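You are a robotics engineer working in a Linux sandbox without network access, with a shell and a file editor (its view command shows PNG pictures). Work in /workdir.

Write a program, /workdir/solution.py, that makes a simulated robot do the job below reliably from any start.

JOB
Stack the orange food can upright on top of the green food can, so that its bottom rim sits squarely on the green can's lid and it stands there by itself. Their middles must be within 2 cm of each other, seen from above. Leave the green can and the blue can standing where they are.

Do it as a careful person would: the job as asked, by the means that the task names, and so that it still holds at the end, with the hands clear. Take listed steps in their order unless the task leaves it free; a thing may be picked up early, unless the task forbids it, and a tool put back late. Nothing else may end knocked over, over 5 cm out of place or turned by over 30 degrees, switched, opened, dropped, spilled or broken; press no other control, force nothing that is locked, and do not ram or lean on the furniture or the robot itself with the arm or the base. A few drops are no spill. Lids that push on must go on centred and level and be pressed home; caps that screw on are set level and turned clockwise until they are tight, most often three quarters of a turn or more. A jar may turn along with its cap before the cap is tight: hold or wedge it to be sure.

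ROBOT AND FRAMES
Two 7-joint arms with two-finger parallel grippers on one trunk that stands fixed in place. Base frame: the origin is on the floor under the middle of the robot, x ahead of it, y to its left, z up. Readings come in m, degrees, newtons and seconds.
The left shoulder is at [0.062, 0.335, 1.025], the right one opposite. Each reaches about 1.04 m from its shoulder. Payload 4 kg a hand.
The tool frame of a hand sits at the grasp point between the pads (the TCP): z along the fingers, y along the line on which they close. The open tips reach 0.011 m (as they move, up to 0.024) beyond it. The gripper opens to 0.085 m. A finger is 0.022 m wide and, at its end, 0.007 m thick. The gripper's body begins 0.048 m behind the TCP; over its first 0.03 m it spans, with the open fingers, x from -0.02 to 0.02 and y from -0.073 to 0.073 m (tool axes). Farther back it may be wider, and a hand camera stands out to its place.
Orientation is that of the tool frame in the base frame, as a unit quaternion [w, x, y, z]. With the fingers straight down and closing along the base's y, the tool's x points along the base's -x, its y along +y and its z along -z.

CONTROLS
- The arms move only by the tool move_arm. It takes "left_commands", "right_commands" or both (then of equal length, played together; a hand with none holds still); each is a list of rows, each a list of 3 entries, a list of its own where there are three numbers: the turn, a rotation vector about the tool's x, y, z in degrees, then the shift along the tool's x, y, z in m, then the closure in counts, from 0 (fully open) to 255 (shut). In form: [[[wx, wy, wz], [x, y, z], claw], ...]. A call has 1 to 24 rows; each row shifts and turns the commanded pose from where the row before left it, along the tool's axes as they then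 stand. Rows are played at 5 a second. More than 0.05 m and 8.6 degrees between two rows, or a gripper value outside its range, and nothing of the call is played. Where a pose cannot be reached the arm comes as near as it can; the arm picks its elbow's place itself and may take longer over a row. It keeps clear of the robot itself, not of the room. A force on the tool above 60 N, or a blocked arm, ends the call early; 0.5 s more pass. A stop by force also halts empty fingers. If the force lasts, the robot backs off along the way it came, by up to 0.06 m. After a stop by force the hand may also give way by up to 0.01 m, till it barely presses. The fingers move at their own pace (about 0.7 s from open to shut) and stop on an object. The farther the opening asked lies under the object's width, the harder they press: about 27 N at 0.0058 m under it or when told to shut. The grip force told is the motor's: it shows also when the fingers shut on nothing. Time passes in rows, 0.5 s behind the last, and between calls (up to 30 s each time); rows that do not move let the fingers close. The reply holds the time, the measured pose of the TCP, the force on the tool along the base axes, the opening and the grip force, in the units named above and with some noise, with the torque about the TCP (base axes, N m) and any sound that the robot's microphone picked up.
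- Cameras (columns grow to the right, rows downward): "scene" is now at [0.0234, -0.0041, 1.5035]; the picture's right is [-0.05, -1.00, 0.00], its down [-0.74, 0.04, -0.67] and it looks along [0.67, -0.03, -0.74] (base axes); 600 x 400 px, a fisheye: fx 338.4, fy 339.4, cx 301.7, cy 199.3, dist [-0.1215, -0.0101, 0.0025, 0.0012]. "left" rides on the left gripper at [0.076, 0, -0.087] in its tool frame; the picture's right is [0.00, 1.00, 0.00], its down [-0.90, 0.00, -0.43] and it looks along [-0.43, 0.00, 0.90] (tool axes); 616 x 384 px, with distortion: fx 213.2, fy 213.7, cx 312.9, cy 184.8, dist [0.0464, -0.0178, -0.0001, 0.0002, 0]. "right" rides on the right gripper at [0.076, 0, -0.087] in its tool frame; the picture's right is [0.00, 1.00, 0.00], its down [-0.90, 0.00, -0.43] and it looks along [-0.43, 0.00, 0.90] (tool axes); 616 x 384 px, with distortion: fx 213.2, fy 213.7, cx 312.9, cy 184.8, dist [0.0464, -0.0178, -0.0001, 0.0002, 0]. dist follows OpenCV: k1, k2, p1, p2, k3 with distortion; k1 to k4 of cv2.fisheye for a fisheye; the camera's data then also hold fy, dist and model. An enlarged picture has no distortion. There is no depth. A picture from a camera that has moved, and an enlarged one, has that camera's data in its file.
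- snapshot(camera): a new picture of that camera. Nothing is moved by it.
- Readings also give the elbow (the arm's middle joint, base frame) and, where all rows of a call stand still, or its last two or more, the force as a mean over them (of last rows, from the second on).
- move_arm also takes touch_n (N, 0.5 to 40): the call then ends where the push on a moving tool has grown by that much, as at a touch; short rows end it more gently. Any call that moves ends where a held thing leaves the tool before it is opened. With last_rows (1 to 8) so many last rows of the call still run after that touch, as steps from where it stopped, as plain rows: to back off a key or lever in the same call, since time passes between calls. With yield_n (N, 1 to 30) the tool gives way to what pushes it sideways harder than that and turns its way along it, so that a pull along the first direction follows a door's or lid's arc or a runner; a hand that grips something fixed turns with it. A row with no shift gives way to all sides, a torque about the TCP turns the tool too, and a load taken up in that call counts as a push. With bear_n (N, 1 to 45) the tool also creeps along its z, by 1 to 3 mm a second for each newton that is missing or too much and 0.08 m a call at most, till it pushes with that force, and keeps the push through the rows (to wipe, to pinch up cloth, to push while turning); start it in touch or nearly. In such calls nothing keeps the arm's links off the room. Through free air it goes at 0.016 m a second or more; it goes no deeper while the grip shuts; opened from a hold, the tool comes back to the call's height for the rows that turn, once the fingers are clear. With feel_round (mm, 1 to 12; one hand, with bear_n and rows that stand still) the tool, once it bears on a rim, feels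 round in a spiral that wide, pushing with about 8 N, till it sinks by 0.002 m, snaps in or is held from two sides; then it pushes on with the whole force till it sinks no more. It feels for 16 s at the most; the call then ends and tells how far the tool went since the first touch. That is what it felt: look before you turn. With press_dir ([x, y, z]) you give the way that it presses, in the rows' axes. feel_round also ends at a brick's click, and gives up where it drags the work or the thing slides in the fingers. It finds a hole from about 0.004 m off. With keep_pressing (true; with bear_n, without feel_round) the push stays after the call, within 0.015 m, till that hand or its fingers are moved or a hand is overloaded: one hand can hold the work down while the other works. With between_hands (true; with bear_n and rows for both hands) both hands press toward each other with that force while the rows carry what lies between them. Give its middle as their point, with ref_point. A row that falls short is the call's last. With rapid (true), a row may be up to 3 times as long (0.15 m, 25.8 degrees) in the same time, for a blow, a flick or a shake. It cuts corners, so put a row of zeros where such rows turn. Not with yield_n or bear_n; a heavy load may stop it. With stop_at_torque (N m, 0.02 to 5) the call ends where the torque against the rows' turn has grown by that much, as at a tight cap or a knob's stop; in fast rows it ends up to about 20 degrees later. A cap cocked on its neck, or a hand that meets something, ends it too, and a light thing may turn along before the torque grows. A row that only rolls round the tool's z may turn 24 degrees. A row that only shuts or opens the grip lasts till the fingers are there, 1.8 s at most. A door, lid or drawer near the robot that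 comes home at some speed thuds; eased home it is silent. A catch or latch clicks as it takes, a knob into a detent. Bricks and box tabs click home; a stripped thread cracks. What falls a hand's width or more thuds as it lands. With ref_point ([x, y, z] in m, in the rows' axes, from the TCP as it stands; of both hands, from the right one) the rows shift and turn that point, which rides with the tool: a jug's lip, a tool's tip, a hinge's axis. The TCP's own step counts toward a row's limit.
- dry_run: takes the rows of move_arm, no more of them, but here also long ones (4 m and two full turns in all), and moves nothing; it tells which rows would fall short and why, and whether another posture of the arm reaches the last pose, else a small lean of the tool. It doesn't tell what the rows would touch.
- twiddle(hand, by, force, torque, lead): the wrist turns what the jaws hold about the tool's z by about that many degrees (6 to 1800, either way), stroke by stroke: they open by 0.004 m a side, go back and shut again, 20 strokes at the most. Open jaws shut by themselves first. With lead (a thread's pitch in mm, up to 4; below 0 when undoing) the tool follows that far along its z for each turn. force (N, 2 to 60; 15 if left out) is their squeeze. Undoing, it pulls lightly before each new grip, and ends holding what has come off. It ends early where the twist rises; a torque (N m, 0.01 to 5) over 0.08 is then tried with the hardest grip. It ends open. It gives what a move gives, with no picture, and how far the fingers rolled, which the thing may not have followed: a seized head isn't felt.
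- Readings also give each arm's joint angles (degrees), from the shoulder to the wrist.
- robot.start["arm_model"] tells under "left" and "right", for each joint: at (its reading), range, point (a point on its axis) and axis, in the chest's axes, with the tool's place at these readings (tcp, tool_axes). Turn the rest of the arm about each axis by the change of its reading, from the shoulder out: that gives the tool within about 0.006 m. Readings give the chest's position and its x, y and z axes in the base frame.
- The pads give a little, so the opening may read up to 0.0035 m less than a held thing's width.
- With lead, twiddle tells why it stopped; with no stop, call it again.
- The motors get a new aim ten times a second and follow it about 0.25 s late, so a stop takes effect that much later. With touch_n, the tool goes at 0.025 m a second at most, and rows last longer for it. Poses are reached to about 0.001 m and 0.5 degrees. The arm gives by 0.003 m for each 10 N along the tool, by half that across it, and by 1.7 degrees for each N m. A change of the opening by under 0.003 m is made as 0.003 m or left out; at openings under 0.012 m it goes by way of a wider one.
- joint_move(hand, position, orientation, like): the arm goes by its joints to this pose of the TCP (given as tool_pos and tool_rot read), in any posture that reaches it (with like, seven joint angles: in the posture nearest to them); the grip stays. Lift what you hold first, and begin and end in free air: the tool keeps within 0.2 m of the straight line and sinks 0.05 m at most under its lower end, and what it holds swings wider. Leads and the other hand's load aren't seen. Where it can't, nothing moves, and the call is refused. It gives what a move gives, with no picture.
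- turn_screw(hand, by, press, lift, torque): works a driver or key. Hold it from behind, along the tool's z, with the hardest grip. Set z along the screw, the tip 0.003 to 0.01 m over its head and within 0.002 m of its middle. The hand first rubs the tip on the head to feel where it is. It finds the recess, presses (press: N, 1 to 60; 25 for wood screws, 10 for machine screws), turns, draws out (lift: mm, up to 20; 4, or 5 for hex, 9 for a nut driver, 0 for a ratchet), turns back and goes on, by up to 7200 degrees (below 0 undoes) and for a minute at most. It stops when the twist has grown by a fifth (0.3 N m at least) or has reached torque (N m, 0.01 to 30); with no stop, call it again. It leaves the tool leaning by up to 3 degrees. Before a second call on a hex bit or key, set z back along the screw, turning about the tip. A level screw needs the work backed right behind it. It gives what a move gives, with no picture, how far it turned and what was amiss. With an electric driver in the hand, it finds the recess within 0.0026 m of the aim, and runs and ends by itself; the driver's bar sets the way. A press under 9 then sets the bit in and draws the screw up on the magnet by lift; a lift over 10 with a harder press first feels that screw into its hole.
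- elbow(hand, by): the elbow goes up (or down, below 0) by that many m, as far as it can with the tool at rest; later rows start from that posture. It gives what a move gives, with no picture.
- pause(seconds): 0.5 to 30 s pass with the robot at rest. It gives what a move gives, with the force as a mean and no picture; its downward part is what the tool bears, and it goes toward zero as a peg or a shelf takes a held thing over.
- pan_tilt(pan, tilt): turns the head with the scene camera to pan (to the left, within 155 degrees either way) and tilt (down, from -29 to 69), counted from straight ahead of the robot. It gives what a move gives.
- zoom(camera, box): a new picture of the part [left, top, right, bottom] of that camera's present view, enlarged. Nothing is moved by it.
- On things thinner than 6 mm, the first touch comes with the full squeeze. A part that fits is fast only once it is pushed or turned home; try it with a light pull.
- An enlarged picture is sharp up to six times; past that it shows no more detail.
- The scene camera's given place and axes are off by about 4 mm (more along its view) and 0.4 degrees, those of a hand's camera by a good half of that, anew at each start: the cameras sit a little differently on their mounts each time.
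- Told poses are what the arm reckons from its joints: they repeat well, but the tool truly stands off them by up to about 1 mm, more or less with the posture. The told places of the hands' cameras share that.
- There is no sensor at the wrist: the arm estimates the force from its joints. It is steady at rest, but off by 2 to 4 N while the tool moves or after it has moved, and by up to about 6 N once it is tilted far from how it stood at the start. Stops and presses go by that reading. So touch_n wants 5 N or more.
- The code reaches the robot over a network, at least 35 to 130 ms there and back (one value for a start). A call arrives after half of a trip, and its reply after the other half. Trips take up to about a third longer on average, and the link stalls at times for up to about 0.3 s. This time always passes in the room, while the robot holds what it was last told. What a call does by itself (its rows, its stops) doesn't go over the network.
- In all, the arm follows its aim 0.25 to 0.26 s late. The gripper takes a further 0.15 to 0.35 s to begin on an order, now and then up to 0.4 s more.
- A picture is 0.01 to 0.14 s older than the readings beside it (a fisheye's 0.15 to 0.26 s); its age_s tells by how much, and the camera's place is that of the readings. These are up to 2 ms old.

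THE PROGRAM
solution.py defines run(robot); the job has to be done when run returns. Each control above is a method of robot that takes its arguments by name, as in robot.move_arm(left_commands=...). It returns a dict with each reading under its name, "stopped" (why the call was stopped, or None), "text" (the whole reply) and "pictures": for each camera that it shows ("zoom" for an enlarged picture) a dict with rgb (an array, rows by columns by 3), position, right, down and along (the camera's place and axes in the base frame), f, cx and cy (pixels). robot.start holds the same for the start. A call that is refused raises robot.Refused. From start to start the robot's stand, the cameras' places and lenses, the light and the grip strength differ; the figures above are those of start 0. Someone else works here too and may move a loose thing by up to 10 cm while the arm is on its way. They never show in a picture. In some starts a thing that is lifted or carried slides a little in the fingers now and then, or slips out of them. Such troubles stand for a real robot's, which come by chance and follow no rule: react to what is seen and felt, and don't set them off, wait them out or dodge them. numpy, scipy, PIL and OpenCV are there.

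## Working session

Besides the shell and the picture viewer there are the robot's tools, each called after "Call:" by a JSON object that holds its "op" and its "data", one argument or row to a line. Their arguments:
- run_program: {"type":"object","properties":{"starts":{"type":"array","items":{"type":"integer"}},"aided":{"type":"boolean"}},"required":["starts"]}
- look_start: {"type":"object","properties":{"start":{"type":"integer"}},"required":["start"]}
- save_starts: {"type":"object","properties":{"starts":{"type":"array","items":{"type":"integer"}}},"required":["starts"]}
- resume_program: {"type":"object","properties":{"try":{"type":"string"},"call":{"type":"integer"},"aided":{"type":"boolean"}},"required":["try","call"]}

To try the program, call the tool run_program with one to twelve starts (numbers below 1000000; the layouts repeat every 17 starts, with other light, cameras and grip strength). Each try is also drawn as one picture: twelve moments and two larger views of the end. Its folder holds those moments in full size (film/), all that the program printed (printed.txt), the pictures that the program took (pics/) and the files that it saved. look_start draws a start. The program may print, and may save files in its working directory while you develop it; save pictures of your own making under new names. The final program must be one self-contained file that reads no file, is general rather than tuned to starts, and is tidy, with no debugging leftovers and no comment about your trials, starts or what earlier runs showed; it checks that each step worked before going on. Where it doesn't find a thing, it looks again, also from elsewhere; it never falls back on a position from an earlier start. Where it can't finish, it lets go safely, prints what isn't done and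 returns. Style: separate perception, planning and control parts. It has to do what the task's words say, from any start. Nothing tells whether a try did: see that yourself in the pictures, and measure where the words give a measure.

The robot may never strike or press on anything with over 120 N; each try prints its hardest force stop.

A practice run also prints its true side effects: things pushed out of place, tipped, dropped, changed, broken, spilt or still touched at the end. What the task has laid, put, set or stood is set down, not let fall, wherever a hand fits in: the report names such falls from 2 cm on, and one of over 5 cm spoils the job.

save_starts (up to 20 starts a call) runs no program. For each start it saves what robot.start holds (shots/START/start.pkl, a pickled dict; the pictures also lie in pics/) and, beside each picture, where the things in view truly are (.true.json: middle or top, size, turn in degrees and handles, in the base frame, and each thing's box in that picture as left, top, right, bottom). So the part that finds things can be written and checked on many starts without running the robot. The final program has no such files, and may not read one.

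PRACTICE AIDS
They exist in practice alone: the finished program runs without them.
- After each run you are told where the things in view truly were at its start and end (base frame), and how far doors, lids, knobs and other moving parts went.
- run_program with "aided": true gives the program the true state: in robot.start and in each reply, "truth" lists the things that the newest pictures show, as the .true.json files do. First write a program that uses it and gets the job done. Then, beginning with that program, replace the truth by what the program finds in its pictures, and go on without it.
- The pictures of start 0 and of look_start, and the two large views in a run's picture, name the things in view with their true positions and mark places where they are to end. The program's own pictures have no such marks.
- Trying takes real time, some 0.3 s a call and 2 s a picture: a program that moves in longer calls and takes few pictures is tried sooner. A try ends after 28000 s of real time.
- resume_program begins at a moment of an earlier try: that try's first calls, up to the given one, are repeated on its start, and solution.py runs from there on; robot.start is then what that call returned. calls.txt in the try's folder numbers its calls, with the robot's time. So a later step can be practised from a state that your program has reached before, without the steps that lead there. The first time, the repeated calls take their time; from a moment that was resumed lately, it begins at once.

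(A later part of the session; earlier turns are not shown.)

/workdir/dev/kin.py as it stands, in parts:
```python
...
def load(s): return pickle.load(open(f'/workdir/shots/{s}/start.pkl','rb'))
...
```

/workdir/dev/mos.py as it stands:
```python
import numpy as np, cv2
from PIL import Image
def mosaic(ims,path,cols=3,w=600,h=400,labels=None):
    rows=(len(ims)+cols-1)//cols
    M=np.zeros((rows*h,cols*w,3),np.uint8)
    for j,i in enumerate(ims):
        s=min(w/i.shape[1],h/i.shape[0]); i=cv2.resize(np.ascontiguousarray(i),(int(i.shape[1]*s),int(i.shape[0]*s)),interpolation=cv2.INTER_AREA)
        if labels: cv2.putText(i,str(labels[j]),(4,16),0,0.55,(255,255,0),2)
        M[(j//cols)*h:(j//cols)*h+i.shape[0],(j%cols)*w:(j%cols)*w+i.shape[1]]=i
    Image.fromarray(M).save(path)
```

```bash
cd /workdir; for s in 0 1 2; do echo == $s; sed -n '9,20p' runs/006_start$s/log.txt | cut -c1-260 | sed 's/the commanded pose is now the measured one//'; done; cat runs/006_start0/calls.txt | sed -n 14,24p
```

```text
== 0
close 31.3 None [0.7495, -0.1401, 1.0027] [-0.4, -0.9, -3.6] 0.0737 27.2 {'peac': ([0.75, -0.14, 0.984], 0), 'saue': ([0.78, 0.04, 0.984], 0)} []
lift 33.2 None [0.7505, -0.1396, 1.0221] [1.7, -1.0, -6.3] 0.0737 26.5 {'peac': ([0.751, -0.139, 1.003], 0), 'saue': ([0.78, 0.04, 0.984], 0)} []
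lift 35.0 stopped in row 6 (right hand): the held thing left the tool;  [0.7498, -0.14, 1.1162] [0.8, -0.9, -3.3] 0.0627 1.3 {'peac': ([0.742, -0.141, 0.984], 0), 'saue': ([0.78, 0.04, 0.984], 0)} []
over 38.2 None [0.7802, 0.0395, 1.1314] [1.5, -0.3, -3.0] 0.0 21.3 {'peac': ([0.742, -0.141, 0.984], 0), 'saue': ([0.78, 0.04, 0.984], 0)} []
down 40.9 None [0.7797, 0.0405, 1.1] [1.2, -0.1, -2.9] 0.0 21.1 {'peac': ([0.742, -0.141, 0.984], 0), 'saue': ([0.78, 0.04, 0.984], 0)} []
open 43.8 None [0.7797, 0.0405, 1.1002] [1.1, -0.2, -2.9] 0.0851 0.1 {'peac': ([0.742, -0.141, 0.984], 0), 'saue': ([0.78, 0.04, 0.984], 0)} []
back 45.8 None [0.6731, -0.0156, 1.0989] [3.2, 0.2, -2.6] 0.0851 0.0 {'peac': ([0.742, -0.141, 0.984], 0), 'saue': ([0.78, 0.04, 0.984], 0)} []
== 1
close 29.2 None [0.7499, -0.0897, 1.0025] [-5.4, 0.1, 4.3] 0.0736 28.8 {'peac': ([0.75, -0.09, 0.984], 0), 'saue': ([0.78, 0.09, 0.984], 0)} []
lift 30.4 None [0.7494, -0.0904, 1.0209] [-4.2, 0.3, -2.0] 0.0736 29.0 {'peac': ([0.75, -0.09, 1.003], 0), 'saue': ([0.78, 0.09, 0.984], 0)} []
lift 32.3 None [0.7505, -0.0904, 1.1319] [-5.5, 2.6, -3.0] 0.0736 28.7 {'peac': ([0.751, -0.091, 1.114], 0), 'saue': ([0.78, 0.09, 0.984], 0)} []
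over 35.2 None [0.7793, 0.0905, 1.1337] [-4.8, 0.6, -2.6] 0.0736 28.6 {'peac': ([0.779, 0.09, 1.113], 0), 'saue': ([0.78, 0.09, 0.984], 0)} []
down 37.8 stopped in row 9 (right hand): the force on the tool changed by as much as was asked; the commanded pose now lies on the row's line, as far along as the tool got [0.7794, 0.0903, 1.1126] [-3.4, 2.0, 0.1] 0.0736 28.2 {'peac': ([0.779, 0.09, 1.092], 0)
open 39.3 None [0.7794, 0.0903, 1.1129] [-4.0, 1.3, 1.4] 0.0848 0.1 {'peac': ([0.78, 0.09, 1.092], 0), 'saue': ([0.78, 0.09, 0.984], 0)} []
back 41.1 None [0.6759, 0.0284, 1.1125] [-3.5, 1.1, 3.3] 0.0848 0.2 {'peac': ([0.78, 0.09, 1.092], 0), 'saue': ([0.78, 0.09, 0.984], 0)} []
== 2
close 28.9 None [0.6993, -0.0906, 1.0017] [-2.1, 0.5, -2.6] 0.0734 40.9 {'peac': ([0.7, -0.089, 0.984], 0), 'saue': ([0.73, 0.09, 0.984], 0)} []
lift 30.1 None [0.6996, -0.0898, 1.0218] [-0.9, -0.3, -6.6] 0.0734 41.9 {'peac': ([0.7, -0.089, 1.004], 0), 'saue': ([0.73, 0.09, 0.984], 0)} []
lift 31.6 stopped in row 5 (right hand): the held thing left the tool;  [0.7006, -0.0903, 1.1048] [-1.1, 1.0, -1.5] 0.0384 1.9 {'peac': ([0.708, -0.088, 0.984], 0), 'saue': ([0.73, 0.09, 0.984], 0)} []
over 34.4 None [0.7301, 0.0906, 1.1319] [-2.2, 0.1, 0.3] 0.0 30.2 {'peac': ([0.708, -0.088, 0.984], 0), 'saue': ([0.73, 0.09, 0.984], 0)} []
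down 36.9 None [0.7305, 0.0887, 1.0997] [-1.8, 1.4, -0.5] 0.0 30.8 {'peac': ([0.708, -0.088, 0.984], 0), 'saue': ([0.73, 0.09, 0.984], 0)} []
open 38.9 None [0.7305, 0.0889, 1.1] [-1.8, 1.5, -0.4] 0.0853 0.1 {'peac': ([0.708, -0.088, 0.984], 0), 'saue': ([0.73, 0.09, 0.984], 0)} []
back 40.8 None [0.6287, 0.0253, 1.1003] [-1.9, -0.1, -1.5] 0.0853 0.0 {'peac': ([0.708, -0.088, 0.984], 0), 'saue': ([0.73, 0.09, 0.984], 0)} []
14 29.5 s snapshot
15 31.3 s move_arm
16 31.4 s snapshot
17 33.2 s move_arm
18 33.4 s snapshot
19 35.0 s move_arm
20 35.2 s zoom
21 35.3 s snapshot
22 35.5 s snapshot
23 38.2 s move_arm
24 38.3 s zoom
```

```bash
cd /workdir; cat > solution.py <<'EOF'
import numpy as np, pickle
from scipy.spatial.transform import Rotation as Rot

def toolR(yaw,pitch):
    y,p=np.radians([yaw,pitch])
    z=np.array([np.cos(y)*np.cos(p),np.sin(y)*np.cos(p),-np.sin(p)])
    x=np.array([np.cos(y)*np.sin(p),np.sin(y)*np.sin(p),np.cos(p)])
    return np.c_[x,np.cross(z,x),z]
def quat(R):
    q=Rot.from_matrix(R).as_quat(); return [float(v) for v in (q[3],q[0],q[1],q[2])]
def mat(q): return Rot.from_quat([q[1],q[2],q[3],q[0]]).as_matrix()

def run(robot):
    shots=[]
    try: main(robot,shots)
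    finally: pickle.dump(shots,open('shots.pkl','wb'))
def main(robot,shots):
    import builtins
    LOG=open('log.txt','w')
    def print(*a): builtins.print(*a,file=LOG,flush=True)
    S={'r':robot.start,'claw':0}
    def note(tag,r):
        S['r']=r
        tr={t['name'][:4]:(t['centre'],t.get('tilt')) for t in r.get('truth',[]) if t['name'][:4] in ('peac','saue')}
        extra={k:v for k,v in r.items() if k not in robot.start and 'joints allow' not in k}
        print(tag,r['time'],(r['stopped'] or '')[:60],r['right_tool_pos'],r['right_wrist_force'],r['right_gripper_width'],r['right_finger_force'],tr,extra)
        return r
    def pose(): return np.array(S['r']['right_tool_pos']),mat(S['r']['right_tool_rot'])
    def go(tag,p1,R1,step=0.03,**kw):
        p0,R0=pose(); w=Rot.from_matrix(R0.T@R1).as_rotvec()
        n=int(max(1,np.ceil(np.linalg.norm(p1-p0)/step),np.ceil(np.degrees(np.linalg.norm(w))/6)))
        rows=[]
        for i in range(n):
            Ri=R0@Rot.from_rotvec(w*i/n).as_matrix()
            rows.append([np.degrees(w/n).tolist(),(Ri.T@(p1-p0)/n).tolist(),S['claw']])
        return note(tag,robot.move_arm(right_commands=rows,**kw))
    def claw(c):
        S['claw']=c; return note('claw',robot.move_arm(right_commands=[[[0,0,0],[0,0,0],c]]))
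    def shot(tag,cams=('left','right','scene')):
        for c in cams:
            if c=='scene': r=robot.zoom(camera='scene',box=[200,90,400,290]); p=r['pictures']['zoom']
            elif c=='left': r=robot.zoom(camera='left',box=[160,10,466,200]); p=r['pictures']['zoom']
            else: r=robot.snapshot(camera=c); p=r['pictures'][c]
            shots.append((tag,c,p,dict(S['r'],truth=r['truth'],pictures=None)))
            for t in r['truth']: K[t['name'][:4]]=t
    K={}
    def true(n):
        for t in S['r']['truth']: K[t['name'][:4]]=t
        return np.array(K[n]['centre'])
    def head(p):
        yaw=np.degrees(np.arctan2(p[1]+0.335,p[0]-0.06)); return toolR(yaw,15),np.array([np.cos(np.radians(yaw)),np.sin(np.radians(yaw)),0])
    note('pan',robot.pan_tilt(pan=0,tilt=35))
    note('jl',robot.joint_move(hand='left',position=[0.58,0.33,1.15],orientation=quat(toolR(-55,15)),like=[-25,20,16,105,95,-80,-52]))
    print(S['r']['left_joint angles'])
    note('jr',robot.joint_move(hand='right',position=[0.56,-0.27,1.15],orientation=quat(toolR(20,20)),like=[0,5,10,128,50,-30,-30]))
    print(S['r']['right_joint angles'])
    for attempt in range(5):
        shot('survey')
        o=true('peac')
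        if K['peac'].get('tilt',0)>20: print('FALLEN',K['peac']); return
        for k in range(3):
            o=true('peac'); R,h=head(o)
            g=o+[0,0,0.012]
            go('pre',g-0.11*h+[0,0,0.02],R); shot('pre')
            if np.linalg.norm(true('peac')-o)<0.002: break
            print('MOVED',true('peac')-o)
        go('in',g-0.06*h,R,0.02); shot('near',('right',))
        if np.linalg.norm(true('peac')-o)>0.002:
            print('MOVED LATE',true('peac')-o); go('back',g-0.15*h+[0,0,0.1],R); continue
        go('in',g,R,0.015)
        claw(255); shot('closed',('right',))
        r=go('lift',g+[0,0,0.108+0.025],R,0.025)
        ok=not r['stopped']
        if ok:
            shot('high')
            for k in range(3):
                t=true('saue'); R,h=head(t); off=pose()[0]-true('peac'); print('OFF',off.round(4),K['peac'].get('tilt'))
                r=go('over',t+off+[0,0,0.108+0.025],R,0.025)
                if r['stopped']: ok=False; break
                shot('over')
                if np.linalg.norm(true('saue')-t)<0.002: break
                print('MOVED GREEN')
        if ok:
            off=pose()[0]-true('peac'); print('OFF',off.round(4),K['peac'].get('tilt'))
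            r=go('down',t+off+[0,0,0.108-0.008],R,0.004,touch_n=6)
        if not ok: print('SLIP')
        claw(0)
        go('back',pose()[0]-0.12*h,R,0.02); shot('end')
        if ok: break
        go('ready',np.array([0.56,-0.27,1.15]),toolR(20,20))
EOF
```

```text
(no output)
```

Call:
{"op": "run_program", "data": {
  "starts": [3,4,5,6,7,8,9,10,11,12,13,15],
  "aided": true
}}

```text
start 3: the program ran to its end; ended at 43 s after 29 calls; force stops 0; side effects: none; picture: runs/007_start3/film.png
truly, at the start (base frame, m): peaches can middle [0.75, -0.14, 0.984], turned 0.0 degrees; sauerkraut can middle [0.78, 0.04, 0.984], turned 0.0 degrees
truly, at the end (base frame, m): peaches can middle [0.78, 0.04, 1.092], turned 12.0 degrees; sauerkraut can middle [0.78, 0.04, 0.984], turned 0.0 degrees; sweetcorn can middle [0.93, -0.07, 0.984], turned 0.0 degrees; drawer unit top drawer middle [0.769, -0.032, 0.762], slid to 0.0 (shut 0.0, open 0.4); grey bowl middle [0.935, 0.397, 0.962], turned 0.0 degrees; foil ball middle [0.969, 0.252, 0.941], turned 3.0 degrees
truly, parts that move: drawer unit top drawer slides from 0 (shut) to 400 (open) mm: 0 at the start, 0 to 0 on the way, 0 at the end

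start 4: the program ran to its end; ended at 46 s after 29 calls; force stops 0; side effects: none; picture: runs/007_start4/film.png
truly, at the start (base frame, m): peaches can middle [0.75, -0.09, 0.984], turned 0.0 degrees; sauerkraut can middle [0.78, 0.09, 0.984], turned 0.0 degrees
truly, at the end (base frame, m): peaches can middle [0.781, 0.09, 1.092], turned 11.0 degrees; sauerkraut can middle [0.78, 0.09, 0.984], turned 0.0 degrees; sweetcorn can middle [0.93, -0.02, 0.984], turned 0.0 degrees; drawer unit top drawer middle [0.769, 0.018, 0.762], slid to 0.0 (shut 0.0, open 0.4); grey bowl middle [0.935, 0.447, 0.962], turned 0.0 degrees; foil ball middle [0.969, 0.302, 0.941], turned 3.0 degrees
truly, parts that move: drawer unit top drawer slides from 0 (shut) to 400 (open) mm: 0 at the start, 0 to 0 on the way, 0 at the end

start 5: the program ran to its end; ended at 43 s after 29 calls; force stops 0; side effects: none; picture: runs/007_start5/film.png
truly, at the start (base frame, m): peaches can middle [0.7, -0.09, 0.984], turned 0.0 degrees; sauerkraut can middle [0.73, 0.09, 0.984], turned 0.0 degrees
truly, at the end (base frame, m): peaches can middle [0.73, 0.09, 1.092], turned 11.0 degrees; sauerkraut can middle [0.73, 0.09, 0.984], turned 0.0 degrees; sweetcorn can middle [0.88, -0.02, 0.984], turned 0.0 degrees; drawer unit top drawer middle [0.719, 0.018, 0.762], slid to 0.0 (shut 0.0, open 0.4); grey bowl middle [0.885, 0.447, 0.962], turned 0.0 degrees; foil ball middle [0.919, 0.302, 0.941], turned 3.0 degrees; vitamin c box middle [0.985, 0.375, 0.98], turned -65.0 degrees
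truly, parts that move: drawer unit top drawer slides from 0 (shut) to 400 (open) mm: 0 at the start, 0 to 0 on the way, 0 at the end; drawer unit third drawer slides from 0 (shut) to 400 (open) mm: 0 at the start, 0 to 0 on the way, 0 at the end

start 6: the program ran to its end; ended at 66 s after 48 calls; force stops 0; side effects: none; picture: runs/007_start6/film.png
truly, at the start (base frame, m): peaches can middle [0.75, -0.14, 0.984], turned 0.0 degrees; sauerkraut can middle [0.78, 0.04, 0.984], turned 0.0 degrees
truly, at the end (base frame, m): peaches can middle [0.78, 0.04, 1.092], turned 14.0 degrees; sauerkraut can middle [0.78, 0.04, 0.984], turned 0.0 degrees; sweetcorn can middle [0.93, -0.07, 0.984], turned 0.0 degrees; drawer unit top drawer middle [0.769, -0.032, 0.762], slid to 0.0 (shut 0.0, open 0.4); grey bowl middle [0.935, 0.397, 0.962], turned 0.0 degrees; foil ball middle [0.969, 0.252, 0.941], turned 3.0 degrees
truly, parts that move: drawer unit top drawer slides from 0 (shut) to 400 (open) mm: 0 at the start, 0 to 0 on the way, 0 at the end

start 7: the program ran to its end; ended at 50 s after 39 calls; force stops 0; side effects: none; picture: runs/007_start7/film.png
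truly, at the start (base frame, m): peaches can middle [0.75, -0.09, 0.984], turned 0.0 degrees; sauerkraut can middle [0.78, 0.09, 0.984], turned 0.0 degrees
truly, at the end (base frame, m): peaches can middle [0.78, 0.09, 1.092], turned 6.0 degrees; sauerkraut can middle [0.78, 0.09, 0.984], turned 0.0 degrees; sweetcorn can middle [0.93, -0.02, 0.984], turned 0.0 degrees; drawer unit top drawer middle [0.769, 0.018, 0.762], slid to 0.0 (shut 0.0, open 0.4); grey bowl middle [0.935, 0.447, 0.962], turned 0.0 degrees; foil ball middle [0.969, 0.302, 0.941], turned 3.0 degrees
truly, parts that move: drawer unit top drawer slides from 0 (shut) to 400 (open) mm: 0 at the start, 0 to 0 on the way, 0 at the end; drawer unit third drawer slides from 0 (shut) to 400 (open) mm: 0 at the start, 0 to 0 on the way, 0 at the end

start 8: the program ran to its end; ended at 91 s after 90 calls; force stops 0; side effects: none; picture: runs/007_start8/film.png
truly, at the start (base frame, m): peaches can middle [0.7, -0.09, 0.984], turned 0.0 degrees; sauerkraut can middle [0.73, 0.09, 0.984], turned 0.0 degrees
truly, at the end (base frame, m): peaches can middle [0.72, 0.094, 1.092], turned 20.0 degrees; sauerkraut can middle [0.725, 0.099, 0.984], turned -8.0 degrees; sweetcorn can middle [0.88, -0.02, 0.984], turned 0.0 degrees; grey bowl middle [0.885, 0.447, 0.962], turned 0.0 degrees; foil ball middle [0.919, 0.302, 0.941], turned 3.0 degrees; drawer unit top drawer middle [0.719, 0.018, 0.762], slid to 0.0 (shut 0.0, open 0.4); vitamin c box middle [0.985, 0.375, 0.98], turned -65.0 degrees
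truly, parts that move: drawer unit top drawer slides from 0 (shut) to 400 (open) mm: 0 at the start, 0 to 0 on the way, 0 at the end; drawer unit third drawer slides from 0 (shut) to 400 (open) mm: 0 at the start, 0 to 0 on the way, 0 at the end

start 9: the program ran to its end; ended at 41 s after 29 calls; force stops 0; side effects: none; picture: runs/007_start9/film.png
truly, at the start (base frame, m): peaches can middle [0.75, -0.14, 0.984], turned 0.0 degrees; sauerkraut can middle [0.78, 0.04, 0.984], turned 0.0 degrees
truly, at the end (base frame, m): peaches can middle [0.78, 0.041, 1.092], turned 12.0 degrees; sauerkraut can middle [0.78, 0.04, 0.984], turned 0.0 degrees; sweetcorn can middle [0.93, -0.07, 0.984], turned 0.0 degrees; drawer unit top drawer middle [0.769, -0.032, 0.762], slid to 0.0 (shut 0.0, open 0.4); grey bowl middle [0.935, 0.397, 0.962], turned 0.0 degrees; foil ball middle [0.969, 0.252, 0.941], turned 3.0 degrees
truly, parts that move: drawer unit top drawer slides from 0 (shut) to 400 (open) mm: 0 at the start, 0 to 0 on the way, 0 at the end; drawer unit third drawer slides from 0 (shut) to 400 (open) mm: 0 at the start, 0 to 0 on the way, 0 at the end

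start 10: the program ran to its end; ended at 58 s after 48 calls; force stops 0; side effects: none; picture: runs/007_start10/film.png
truly, at the start (base frame, m): peaches can middle [0.75, -0.09, 0.984], turned 0.0 degrees; sauerkraut can middle [0.78, 0.09, 0.984], turned 0.0 degrees
truly, at the end (base frame, m): peaches can middle [0.781, 0.09, 1.092], turned -4.0 degrees; sauerkraut can middle [0.78, 0.09, 0.984], turned 0.0 degrees; sweetcorn can middle [0.93, -0.02, 0.984], turned 0.0 degrees; drawer unit top drawer middle [0.769, 0.018, 0.762], slid to 0.0 (shut 0.0, open 0.4); grey bowl middle [0.935, 0.447, 0.962], turned 0.0 degrees; foil ball middle [0.969, 0.302, 0.941], turned 3.0 degrees
truly, parts that move: drawer unit top drawer slides from 0 (shut) to 400 (open) mm: 0 at the start, 0 to 0 on the way, 0 at the end; drawer unit third drawer slides from 0 (shut) to 400 (open) mm: 0 at the start, 0 to 0 on the way, 0 at the end

start 11: the program ran to its end; ended at 43 s after 29 calls; force stops 0; side effects: none; picture: runs/007_start11/film.png
truly, at the start (base frame, m): peaches can middle [0.7, -0.09, 0.984], turned 0.0 degrees; sauerkraut can middle [0.73, 0.09, 0.984], turned 0.0 degrees
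truly, at the end (base frame, m): peaches can middle [0.73, 0.09, 1.092], turned 11.0 degrees; sauerkraut can middle [0.73, 0.09, 0.984], turned 0.0 degrees; sweetcorn can middle [0.88, -0.02, 0.984], turned 0.0 degrees; drawer unit top drawer middle [0.719, 0.018, 0.762], slid to 0.0 (shut 0.0, open 0.4); grey bowl middle [0.885, 0.447, 0.962], turned 0.0 degrees; foil ball middle [0.919, 0.302, 0.941], turned 3.0 degrees; vitamin c box middle [0.985, 0.375, 0.98], turned -65.0 degrees
truly, parts that move: drawer unit top drawer slides from 0 (shut) to 400 (open) mm: 0 at the start, 0 to 0 on the way, 0 at the end

start 12: the program ran to its end; ended at 43 s after 29 calls; force stops 0; side effects: none; picture: runs/007_start12/film.png
truly, at the start (base frame, m): peaches can middle [0.75, -0.09, 0.984], turned 0.0 degrees; sauerkraut can middle [0.78, 0.09, 0.984], turned 0.0 degrees
truly, at the end (base frame, m): peaches can middle [0.78, 0.09, 1.092], turned 11.0 degrees; sauerkraut can middle [0.78, 0.09, 0.984], turned 0.0 degrees; sweetcorn can middle [0.93, -0.02, 0.984], turned 0.0 degrees; drawer unit top drawer middle [0.769, 0.018, 0.762], slid to 0.0 (shut 0.0, open 0.4); grey bowl middle [0.935, 0.447, 0.962], turned 0.0 degrees; foil ball middle [0.969, 0.302, 0.941], turned 3.0 degrees
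truly, parts that move: drawer unit top drawer slides from 0 (shut) to 400 (open) mm: 0 at the start, 0 to 0 on the way, 0 at the end; drawer unit third drawer slides from 0 (shut) to 400 (open) mm: 0 at the start, 0 to 0 on the way, 0 at the end

start 13: the program ran to its end; ended at 40 s after 29 calls; force stops 0; side effects: none; picture: runs/007_start13/film.png
truly, at the start (base frame, m): peaches can middle [0.7, -0.09, 0.984], turned 0.0 degrees; sauerkraut can middle [0.73, 0.09, 0.984], turned 0.0 degrees
truly, at the end (base frame, m): peaches can middle [0.73, 0.089, 1.092], turned 12.0 degrees; sauerkraut can middle [0.73, 0.09, 0.984], turned 0.0 degrees; sweetcorn can middle [0.88, -0.02, 0.984], turned 0.0 degrees; drawer unit top drawer middle [0.719, 0.018, 0.762], slid to 0.0 (shut 0.0, open 0.4); grey bowl middle [0.885, 0.447, 0.962], turned 0.0 degrees; foil ball middle [0.919, 0.302, 0.941], turned 3.0 degrees; vitamin c box middle [0.985, 0.375, 0.98], turned -65.0 degrees
truly, parts that move: drawer unit top drawer slides from 0 (shut) to 400 (open) mm: 0 at the start, 0 to 0 on the way, 0 at the end

start 15: the program ran to its end; ended at 56 s after 48 calls; force stops 0; side effects: none; picture: runs/007_start15/film.png
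truly, at the start (base frame, m): peaches can middle [0.7, -0.09, 0.984], turned 0.0 degrees; sauerkraut can middle [0.73, 0.09, 0.984], turned 0.0 degrees
truly, at the end (base frame, m): peaches can middle [0.729, 0.091, 1.092], turned 11.0 degrees; sauerkraut can middle [0.73, 0.09, 0.984], turned 0.0 degrees; sweetcorn can middle [0.88, -0.02, 0.984], turned 0.0 degrees; drawer unit top drawer middle [0.719, 0.018, 0.762], slid to 0.0 (shut 0.0, open 0.4); grey bowl middle [0.885, 0.447, 0.962], turned 0.0 degrees; foil ball middle [0.919, 0.302, 0.941], turned 3.0 degrees; vitamin c box middle [0.985, 0.375, 0.98], turned -65.0 degrees
truly, parts that move: drawer unit top drawer slides from 0 (shut) to 400 (open) mm: 0 at the start, 0 to 0 on the way, 0 at the end
```

```bash
cd /workdir; for s in 3 4 5 6 7 8 9 10 11 12 13 15; do echo == $s; grep -E "OFF|MOVED|left the|FALLEN" runs/007_start$s/log.txt | cut -c1-250 | sed 's/stopped in//;s/(right hand): the held thing left the tool; //' | paste -sd' ' ; done; sed -n 2,5p runs/007_start3/log.txt | cut -c1-100; grep -E "^down" runs/007_start*/log.txt | sed 's/stopped.*cha//' | cut -c1-150
```

```text
== 3
OFF [ 0.0003 -0.0004  0.0126] 0 OFF [0.0003 0.0008 0.0123] 0
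== 4
OFF [-0.0005  0.0004  0.0119] 0 OFF [-0.0002  0.0002  0.0119] 0
== 5
OFF [-0.0002  0.0008  0.0131] 0 OFF [-0.001   0.      0.0126] 0
== 6
lift 38.4  row 6 [0.7506, -0.1397, 1.1194] [-0.7, 1.9, -3.6] 0.0229 0.0 {'peac': ([0.749, -0.139, 0.984], 0), 'saue': ([0.78, 0.04, 0.984], 0)} {'stopped in row 6 (right hand)': 'the held thing le OFF [-0.0004 -0.0009  0.0126] 0 OFF [-0.0006 -0.0005  0.0127] 1
== 7
MOVED LATE [-0.015  0.052  0.   ] OFF [-0.0016 -0.001   0.0135] 0 OFF [-0.0009 -0.0006  0.0154] 0
== 8
lift 34.1  row 6 [0.6999, -0.0911, 1.129] [0.6, -2.4, 1.7] 0.058 1.8 {'peac': ([0.701, -0.092, 0.984], 0), 'saue': ([0.73, 0.09, 0.984], 0)} {'stopped in row 6 (right hand)': 'the held thing left  lift 50.3  row 6 [0.7008, -0.0928, 1.1091] [0.6, -1.6, 3.2] 0.0 17.6 {'peac': ([0.707, -0.093, 0.984], 0), 'saue': ([0.73, 0.09, 0.984], 0)} {'stopped in row 6 (right hand)': 'the held thing left  lift 65.5  row 6 [0.7078, -0.0933, 1.1297] [1.3, -1.4, -0.9] 0.0516 1.8 {'peac': ([0.708, -0.063, 0.984], 0), 'saue': ([0.73, 0.09, 0.984], 0)} {'stopped in row 6 (right hand)': 'the held thing le OFF [-0.0018  0.0004  0.0642] 0 MOVED GREEN OFF [0.0024 0.0032 0.0641] 6 OFF [0.003  0.0023 0.0647] 6
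== 9
OFF [-0.0005 -0.0002  0.0123] 0 OFF [-0.0008 -0.0002  0.0123] 0
== 10
lift 32.8  row 5 [0.7497, -0.09, 1.0984] [-1.2, 0.3, -0.6] 0.0108 1.9 {'peac': ([0.756, -0.087, 0.984], 0), 'saue': ([0.78, 0.09, 0.984], 0)} {'stopped in row 5 (right hand)': 'the held thing left OFF [-0.0005 -0.0004  0.0129] 0 OFF [-0.0008 -0.0003  0.0131] 0
== 11
OFF [-0.0004 -0.001   0.0122] 1 OFF [-0.0006 -0.0008  0.012 ] 0
== 12
OFF [-0.0006 -0.0001  0.0121] 0 OFF [-0.0009 -0.0004  0.0122] 0
== 13
OFF [0.0005 0.     0.0129] 1 OFF [0.0003 0.0004 0.0129] 1
== 15
lift 30.6  row 6 [0.7001, -0.0901, 1.1255] [0.0, -1.7, 2.4] 0.0 8.4 {'peac': ([0.699, -0.09, 0.984], 0), 'saue': ([0.73, 0.09, 0.984], 0)} {'stopped in row 6 (right hand)': 'the held thing left th OFF [ 0.0001 -0.0006  0.0133] 0 OFF [-0.0003 -0.0012  0.0132] 1
jl 14.0  [0.3255, -0.1881, 1.2661] [-1.4, 1.0, 0.3] 0.0853 0.1 {'peac': ([0.75, -0.14, 0.984], 0), '
[-25.8, 23.7, 13.0, 101.5, 99.8, -86.7, -55.0]
jr 24.9  [0.5602, -0.27, 1.1507] [-0.4, -1.4, -1.3] 0.0853 0.0 {'peac': ([0.75, -0.14, 0.984], 0), '
[14.3, -3.9, 22.9, 130.5, 63.6, -29.1, -48.1]
runs/007_start10/log.txt:down 53.7 nged by as much as was asked; the commanded pose now lies on the row's line, as far along as the tool got"}
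runs/007_start11/log.txt:down 39.9 nged by as much as was asked; the commanded pose now lies on the row's line, as far along as the tool got"}
runs/007_start12/log.txt:down 39.5 nged by as much as was asked; the commanded pose now lies on the row's line, as far along as the tool got"}
runs/007_start13/log.txt:down 37.0 nged by as much as was asked; the commanded pose now lies on the row's line, as far along as the tool got"}
runs/007_start15/log.txt:down 51.9 nged by as much as was asked; the commanded pose now lies on the row's line, as far along as the tool got"}
runs/007_start3/log.txt:down 39.8 nged by as much as was asked; the commanded pose now lies on the row's line, as far along as the tool got"}
runs/007_start4/log.txt:down 42.2 nged by as much as was asked; the commanded pose now lies on the row's line, as far along as the tool got"}
runs/007_start5/log.txt:down 40.0 nged by as much as was asked; the commanded pose now lies on the row's line, as far along as the tool got"}
runs/007_start6/log.txt:down 61.4 nged by as much as was asked; the commanded pose now lies on the row's line, as far along as the tool got"}
runs/007_start7/log.txt:down 46.8 nged by as much as was asked; the commanded pose now lies on the row's line, as far along as the tool got"}
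runs/007_start8/log.txt:down 87.6 nged by as much as was asked; the commanded pose now lies on the row's line, as far along as the tool got"}
runs/007_start9/log.txt:down 37.8 nged by as much as was asked; the commanded pose now lies on the row's line, as far along as the tool got"}
```

```bash
cd /workdir; grep -E "^(claw|lift|over|down)" runs/007_start8/log.txt | sed -E "s/\{'stopped in.*//; s/stopped in row ([0-9]+) \(right hand\): (.{20})[^[]*/ROW\1 \2 /" | cut -c1-190; grep -h -E "^claw" runs/007_start*/log.txt | awk '{print $9,$10}' | grep "^0.07" | paste -sd' '; cd dev; python3 -c "
import pickle
from mos import *
ims=[];lab=[]
for n in (3,4,5,6,7,8,9,10,11,12,13,15):
    s=pickle.load(open(f'../runs/007_start{n}/shots.pkl','rb'))
    for x in s[:3]:
        im=x[2]['rgb']
        if x[1]=='scene': im=im[150:500,50:600]
        if x[1]=='right': im=im[40:240,130:450]
        ims.append(im);lab.append(n)
mosaic(ims,'/tmp/a.png',6,300,190,lab)"
```

```text
claw 32.2  [0.6997, -0.0897, 0.9969] [0.5, -1.2, 2.1] 0.0736 25.8 {'peac': ([0.7, -0.091, 0.984], 0), 'saue': ([0.73, 0.09, 0.984], 0)} {'left_mean force': [-1.22, 4.06, -0.11], 'right_mean 
lift 34.1 ROW6 the held thing left  [0.6999, -0.0911, 1.129] [0.6, -2.4, 1.7] 0.058 1.8 {'peac': ([0.701, -0.092, 0.984], 0), 'saue': ([0.73, 0.09, 0.984], 0)} 
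claw 35.5  [0.7001, -0.0912, 1.1289] [1.8, -3.0, 1.6] 0.0848 0.1 {'peac': ([0.701, -0.092, 0.984], 0), 'saue': ([0.73, 0.09, 0.984], 0)} {'left_mean force': [-1.21, 3.89, 0.27], 'right_mean 
claw 48.4  [0.7005, -0.0921, 0.9975] [1.4, 0.3, 4.3] 0.0732 25.8 {'peac': ([0.701, -0.093, 0.984], 0), 'saue': ([0.73, 0.09, 0.984], 0)} {'left_mean force': [-0.35, 2.36, 0.35], 'right_mean 
lift 50.3 ROW6 the held thing left  [0.7008, -0.0928, 1.1091] [0.6, -1.6, 3.2] 0.0 17.6 {'peac': ([0.707, -0.093, 0.984], 0), 'saue': ([0.73, 0.09, 0.984], 0)} 
claw 51.9  [0.7008, -0.093, 1.1095] [0.0, -1.7, 3.7] 0.0852 0.0 {'peac': ([0.707, -0.093, 0.984], 0), 'saue': ([0.73, 0.09, 0.984], 0)} {'left_mean force': [-0.53, 2.31, 0.44], 'right_mean f
claw 63.6  [0.707, -0.0925, 0.997] [1.2, -3.1, 1.5] 0.0736 25.3 {'peac': ([0.708, -0.093, 0.984], 0), 'saue': ([0.73, 0.09, 0.984], 0)} {'left_mean force': [-0.44, 2.04, 0.12], 'right_mean f
lift 65.5 ROW6 the held thing left  [0.7078, -0.0933, 1.1297] [1.3, -1.4, -0.9] 0.0516 1.8 {'peac': ([0.708, -0.063, 0.984], 0), 'saue': ([0.73, 0.09, 0.984], 0)} 
claw 67.4  [0.7078, -0.0935, 1.13] [0.0, -1.8, 1.9] 0.0852 0.1 {'peac': ([0.708, -0.063, 0.984], 0), 'saue': ([0.73, 0.09, 0.984], 0)} {'left_mean force': [-0.7, 1.92, 0.16], 'right_mean for
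claw 78.8  [0.7077, -0.0626, 0.9956] [0.1, -3.5, 2.6] 0.0736 25.6 {'peac': ([0.708, -0.063, 0.984], 0), 'saue': ([0.73, 0.09, 0.984], 0)} {'left_mean force': [0.0, 0.86, 0.25], 'right_mean f
lift 81.3  [0.7072, -0.0626, 1.1292] [0.8, -2.1, -2.9] 0.0736 26.1 {'peac': ([0.709, -0.063, 1.065], 0), 'saue': ([0.73, 0.09, 0.984], 0)} {}
over 83.6  [0.7284, 0.0902, 1.1801] [1.1, -3.6, -1.5] 0.0736 25.5 {'peac': ([0.726, 0.087, 1.116], 6), 'saue': ([0.725, 0.099, 0.984], 0)} {}
over 84.8  [0.728, 0.1023, 1.1827] [1.0, -2.1, -2.1] 0.0736 25.7 {'peac': ([0.725, 0.1, 1.118], 6), 'saue': ([0.725, 0.099, 0.984], 0)} {}
down 87.6 ROW9 the force on the too [0.7268, 0.1008, 1.1595] [0.9, -2.9, 0.5] 0.0736 25.5 {'peac': ([0.725, 0.099, 1.095], 5), 'saue': ([0.725, 0.099, 0.984], 0)} 
claw 88.8  [0.7271, 0.102, 1.16] [1.3, -2.8, 2.9] 0.0852 0.0 {'peac': ([0.72, 0.094, 1.092], 0), 'saue': ([0.725, 0.099, 0.984], 0)} {'left_mean force': [-0.24, 1.06, 0.57], 'right_mean forc
0.0736 33.4 0.0736 33.2 0.0735 25.4 0.0737 28.1 0.0736 25.4 0.0735 27.6 0.0735 27.2 0.0735 33.0 0.0736 28.3 0.0734 22.0 0.0736 41.3 0.0736 41.9 0.0736 29.5 0.0736 25.8 0.0732 25.8 0.0736 25.3 0.0736 25.6 0.0735 39.5
```

View /tmp/a.png

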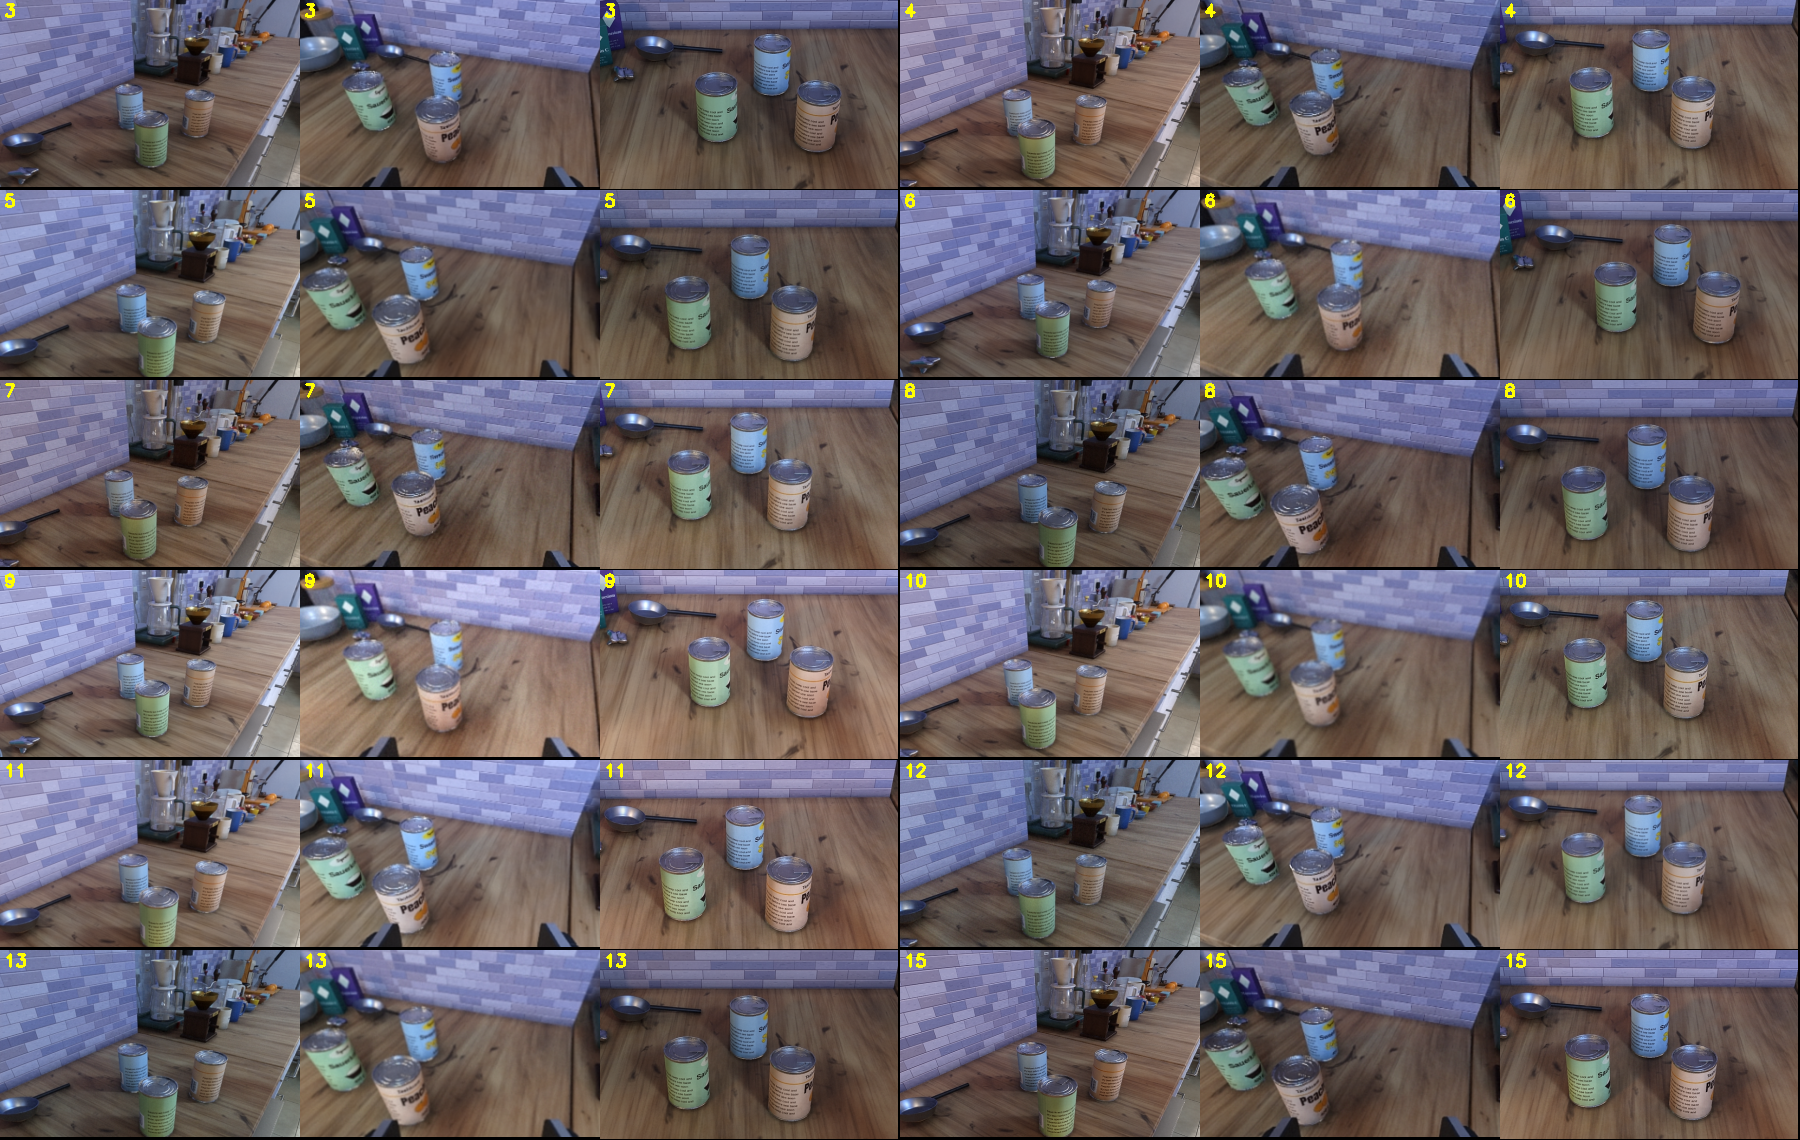

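```bash
cd /workdir/dev; cat > col.py <<'EOF'
import pickle,glob,numpy as np,cv2
import matplotlib
EOF
python3 col.py 2>&1 | tail -1; cat > col.py <<'EOF'
import pickle,glob,numpy as np,cv2
np.set_printoptions(precision=2,suppress=True,linewidth=170)
def proj(p,X):
    d=X-p['position']; x=d@p['right']/(d@p['along']); y=d@p['down']/(d@p['along'])
    if 'dist' in p:
        k=p['dist']; r2=x*x+y*y; s=1+k[0]*r2+k[1]*r2*r2; x=x*s;y=y*s
    return np.c_[p['f']*x+p['cx'],p.get('fy',p['f'])*y+p['cy']]
def feat(p,X):
    uv=proj(p,X).round().astype(int); H,W=p['rgb'].shape[:2]
    ok=(uv[:,0]>=0)&(uv[:,0]<W)&(uv[:,1]>=0)&(uv[:,1]<H); uv=uv[ok]
    L=np.log(cv2.GaussianBlur(p['rgb'],(0,0),1).astype(float)+8)[uv[:,1],uv[:,0]]
    return np.c_[L[:,0]-L[:,1],L[:,2]-L[:,1],L.mean(1)]
rng=np.random.default_rng(0)
res={}
for f in sorted(glob.glob('../runs/007*/shots.pkl')):
    S=pickle.load(open(f,'rb'))
    T={}
    for tag,cam,p,r in S[:6]:
        for t in r['truth']: T[t['name'][:4]]=np.array(t['centre'])
    for tag,cam,p,r in S[:6]:
        for n in ('peac','saue','swee'):
            c=T[n]; d=p['position']-c; a0=np.arctan2(d[1],d[0]); a=a0+rng.uniform(-1,1,300)
            z=rng.uniform(0.0 if n=='swee' else -0.04,0.04,300)
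            res.setdefault((n,cam),[]).append(np.median(feat(p,c+np.c_[.037*np.cos(a),.037*np.sin(a),z]),0))
            a=rng.uniform(0,7,300); q=.03*np.sqrt(rng.uniform(0,1,300))
            res.setdefault(('lid',cam),[]).append(np.median(feat(p,c+np.c_[q*np.cos(a),q*np.sin(a),0*a+.054]),0))
        c=T['peac']; X=c+np.c_[rng.uniform(-.1,.2,900),rng.uniform(-.2,-.08,900),np.full(900,-.054)]
        res.setdefault(('wood',cam),[]).append(np.median(feat(p,X),0))
for k in sorted(res): v=np.array(res[k]); print(k,'min',v.min(0),'med',np.median(v,0),'max',v.max(0))
for cam in ('left','right','scene'):
    for n in ('peac','saue','swee'):
        v=np.array(res[n,cam])-np.array(res['wood',cam]); print('rel',n,cam,v.min(0),np.median(v,0),v.max(0))
    v=np.array(res['lid',cam])-np.repeat(np.array(res['wood',cam]),3,0); print('rel lid',cam,v.min(0),np.median(v,0),v.max(0))
EOF
python3 col.py; python3 -c "
import pickle
from mos import *
s=pickle.load(open('../runs/007_start8/shots.pkl','rb'))
s=[x for x in s if x[0] in('high','over')][:6]+[x for x in pickle.load(open('../runs/007_start10/shots.pkl','rb')) if x[0] in('over','end')][-6:]
mosaic([x[2]['rgb'] for x in s],'/tmp/a.png',3,520,330,[x[0]+' '+x[1] for x in s])"
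```

```text
ModuleNotFoundError: No module named 'matplotlib'
('lid', 'left') min [-0.12  0.11  4.44] med [-0.05  0.19  4.82] max [0.04 0.32 5.11]
('lid', 'right') min [-0.07  0.13  4.34] med [-0.04  0.23  4.81] max [0.03 0.3  5.2 ]
('lid', 'scene') min [-0.07  0.13  4.41] med [-0.02  0.26  4.69] max [0.08 0.31 5.02]
('peac', 'left') min [ 0.14 -0.27  4.43] med [ 0.2  -0.17  4.64] max [ 0.32 -0.12  4.87]
('peac', 'right') min [ 0.08 -0.1   4.78] med [ 0.12 -0.03  4.95] max [0.21 0.01 5.28]
('peac', 'scene') min [ 0.1  -0.12  4.69] med [ 0.14 -0.07  4.91] max [ 0.23 -0.03  5.14]
('saue', 'left') min [-0.18 -0.41  4.37] med [-0.12 -0.3   4.63] max [ 0.   -0.22  4.82]
('saue', 'right') min [-0.24 -0.18  4.66] med [-0.21 -0.1   4.94] max [-0.14 -0.05  5.23]
('saue', 'scene') min [-0.23 -0.24  4.65] med [-0.2  -0.14  4.91] max [-0.09 -0.11  5.13]
('swee', 'left') min [-0.25  0.07  4.74] med [-0.16  0.17  4.92] max [-0.06  0.23  5.16]
('swee', 'right') min [-0.28  0.16  4.91] med [-0.23  0.24  5.09] max [-0.14  0.3   5.31]
('swee', 'scene') min [-0.27  0.18  4.91] med [-0.22  0.21  5.08] max [-0.15  0.27  5.27]
('wood', 'left') min [ 0.07 -0.17  4.49] med [ 0.15 -0.11  4.68] max [ 0.23 -0.05  4.95]
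('wood', 'right') min [ 0.09 -0.19  4.46] med [ 0.14 -0.11  4.65] max [ 0.22 -0.05  5.  ]
('wood', 'scene') min [ 0.06 -0.19  4.36] med [ 0.15 -0.11  4.6 ] max [0.25 0.   4.91]
rel peac left [ 0.02 -0.12 -0.16] [ 0.06 -0.06 -0.07] [ 0.14 -0.03  0.04]
rel saue left [-0.3  -0.29 -0.16] [-0.25 -0.18 -0.07] [-0.18 -0.14  0.09]
rel swee left [-0.38  0.23  0.14] [-0.3   0.27  0.23] [-0.25  0.35  0.36]
rel lid left [-0.27  0.24 -0.12] [-0.19  0.3   0.15] [-0.15  0.45  0.28]
rel peac right [-0.1   0.03  0.07] [-0.01  0.06  0.3 ] [0.05 0.15 0.43]
rel saue right [-0.43 -0.05  0.09] [-0.35  0.01  0.26] [-0.29  0.08  0.43]
rel swee right [-0.49  0.26  0.3 ] [-0.38  0.35  0.42] [-0.29  0.46  0.53]
rel lid right [-0.28  0.26 -0.12] [-0.18  0.34  0.14] [-0.12  0.45  0.4 ]
rel peac scene [-0.09 -0.08  0.05] [0.01 0.03 0.29] [0.07 0.09 0.55]
rel saue scene [-0.42 -0.16  0.11] [-0.33 -0.04  0.32] [-0.24  0.01  0.51]
rel swee scene [-0.48  0.21  0.34] [-0.37  0.32  0.46] [-0.27  0.41  0.61]
rel lid scene [-0.27  0.2  -0.12] [-0.17  0.37  0.04] [-0.06  0.44  0.36]
```

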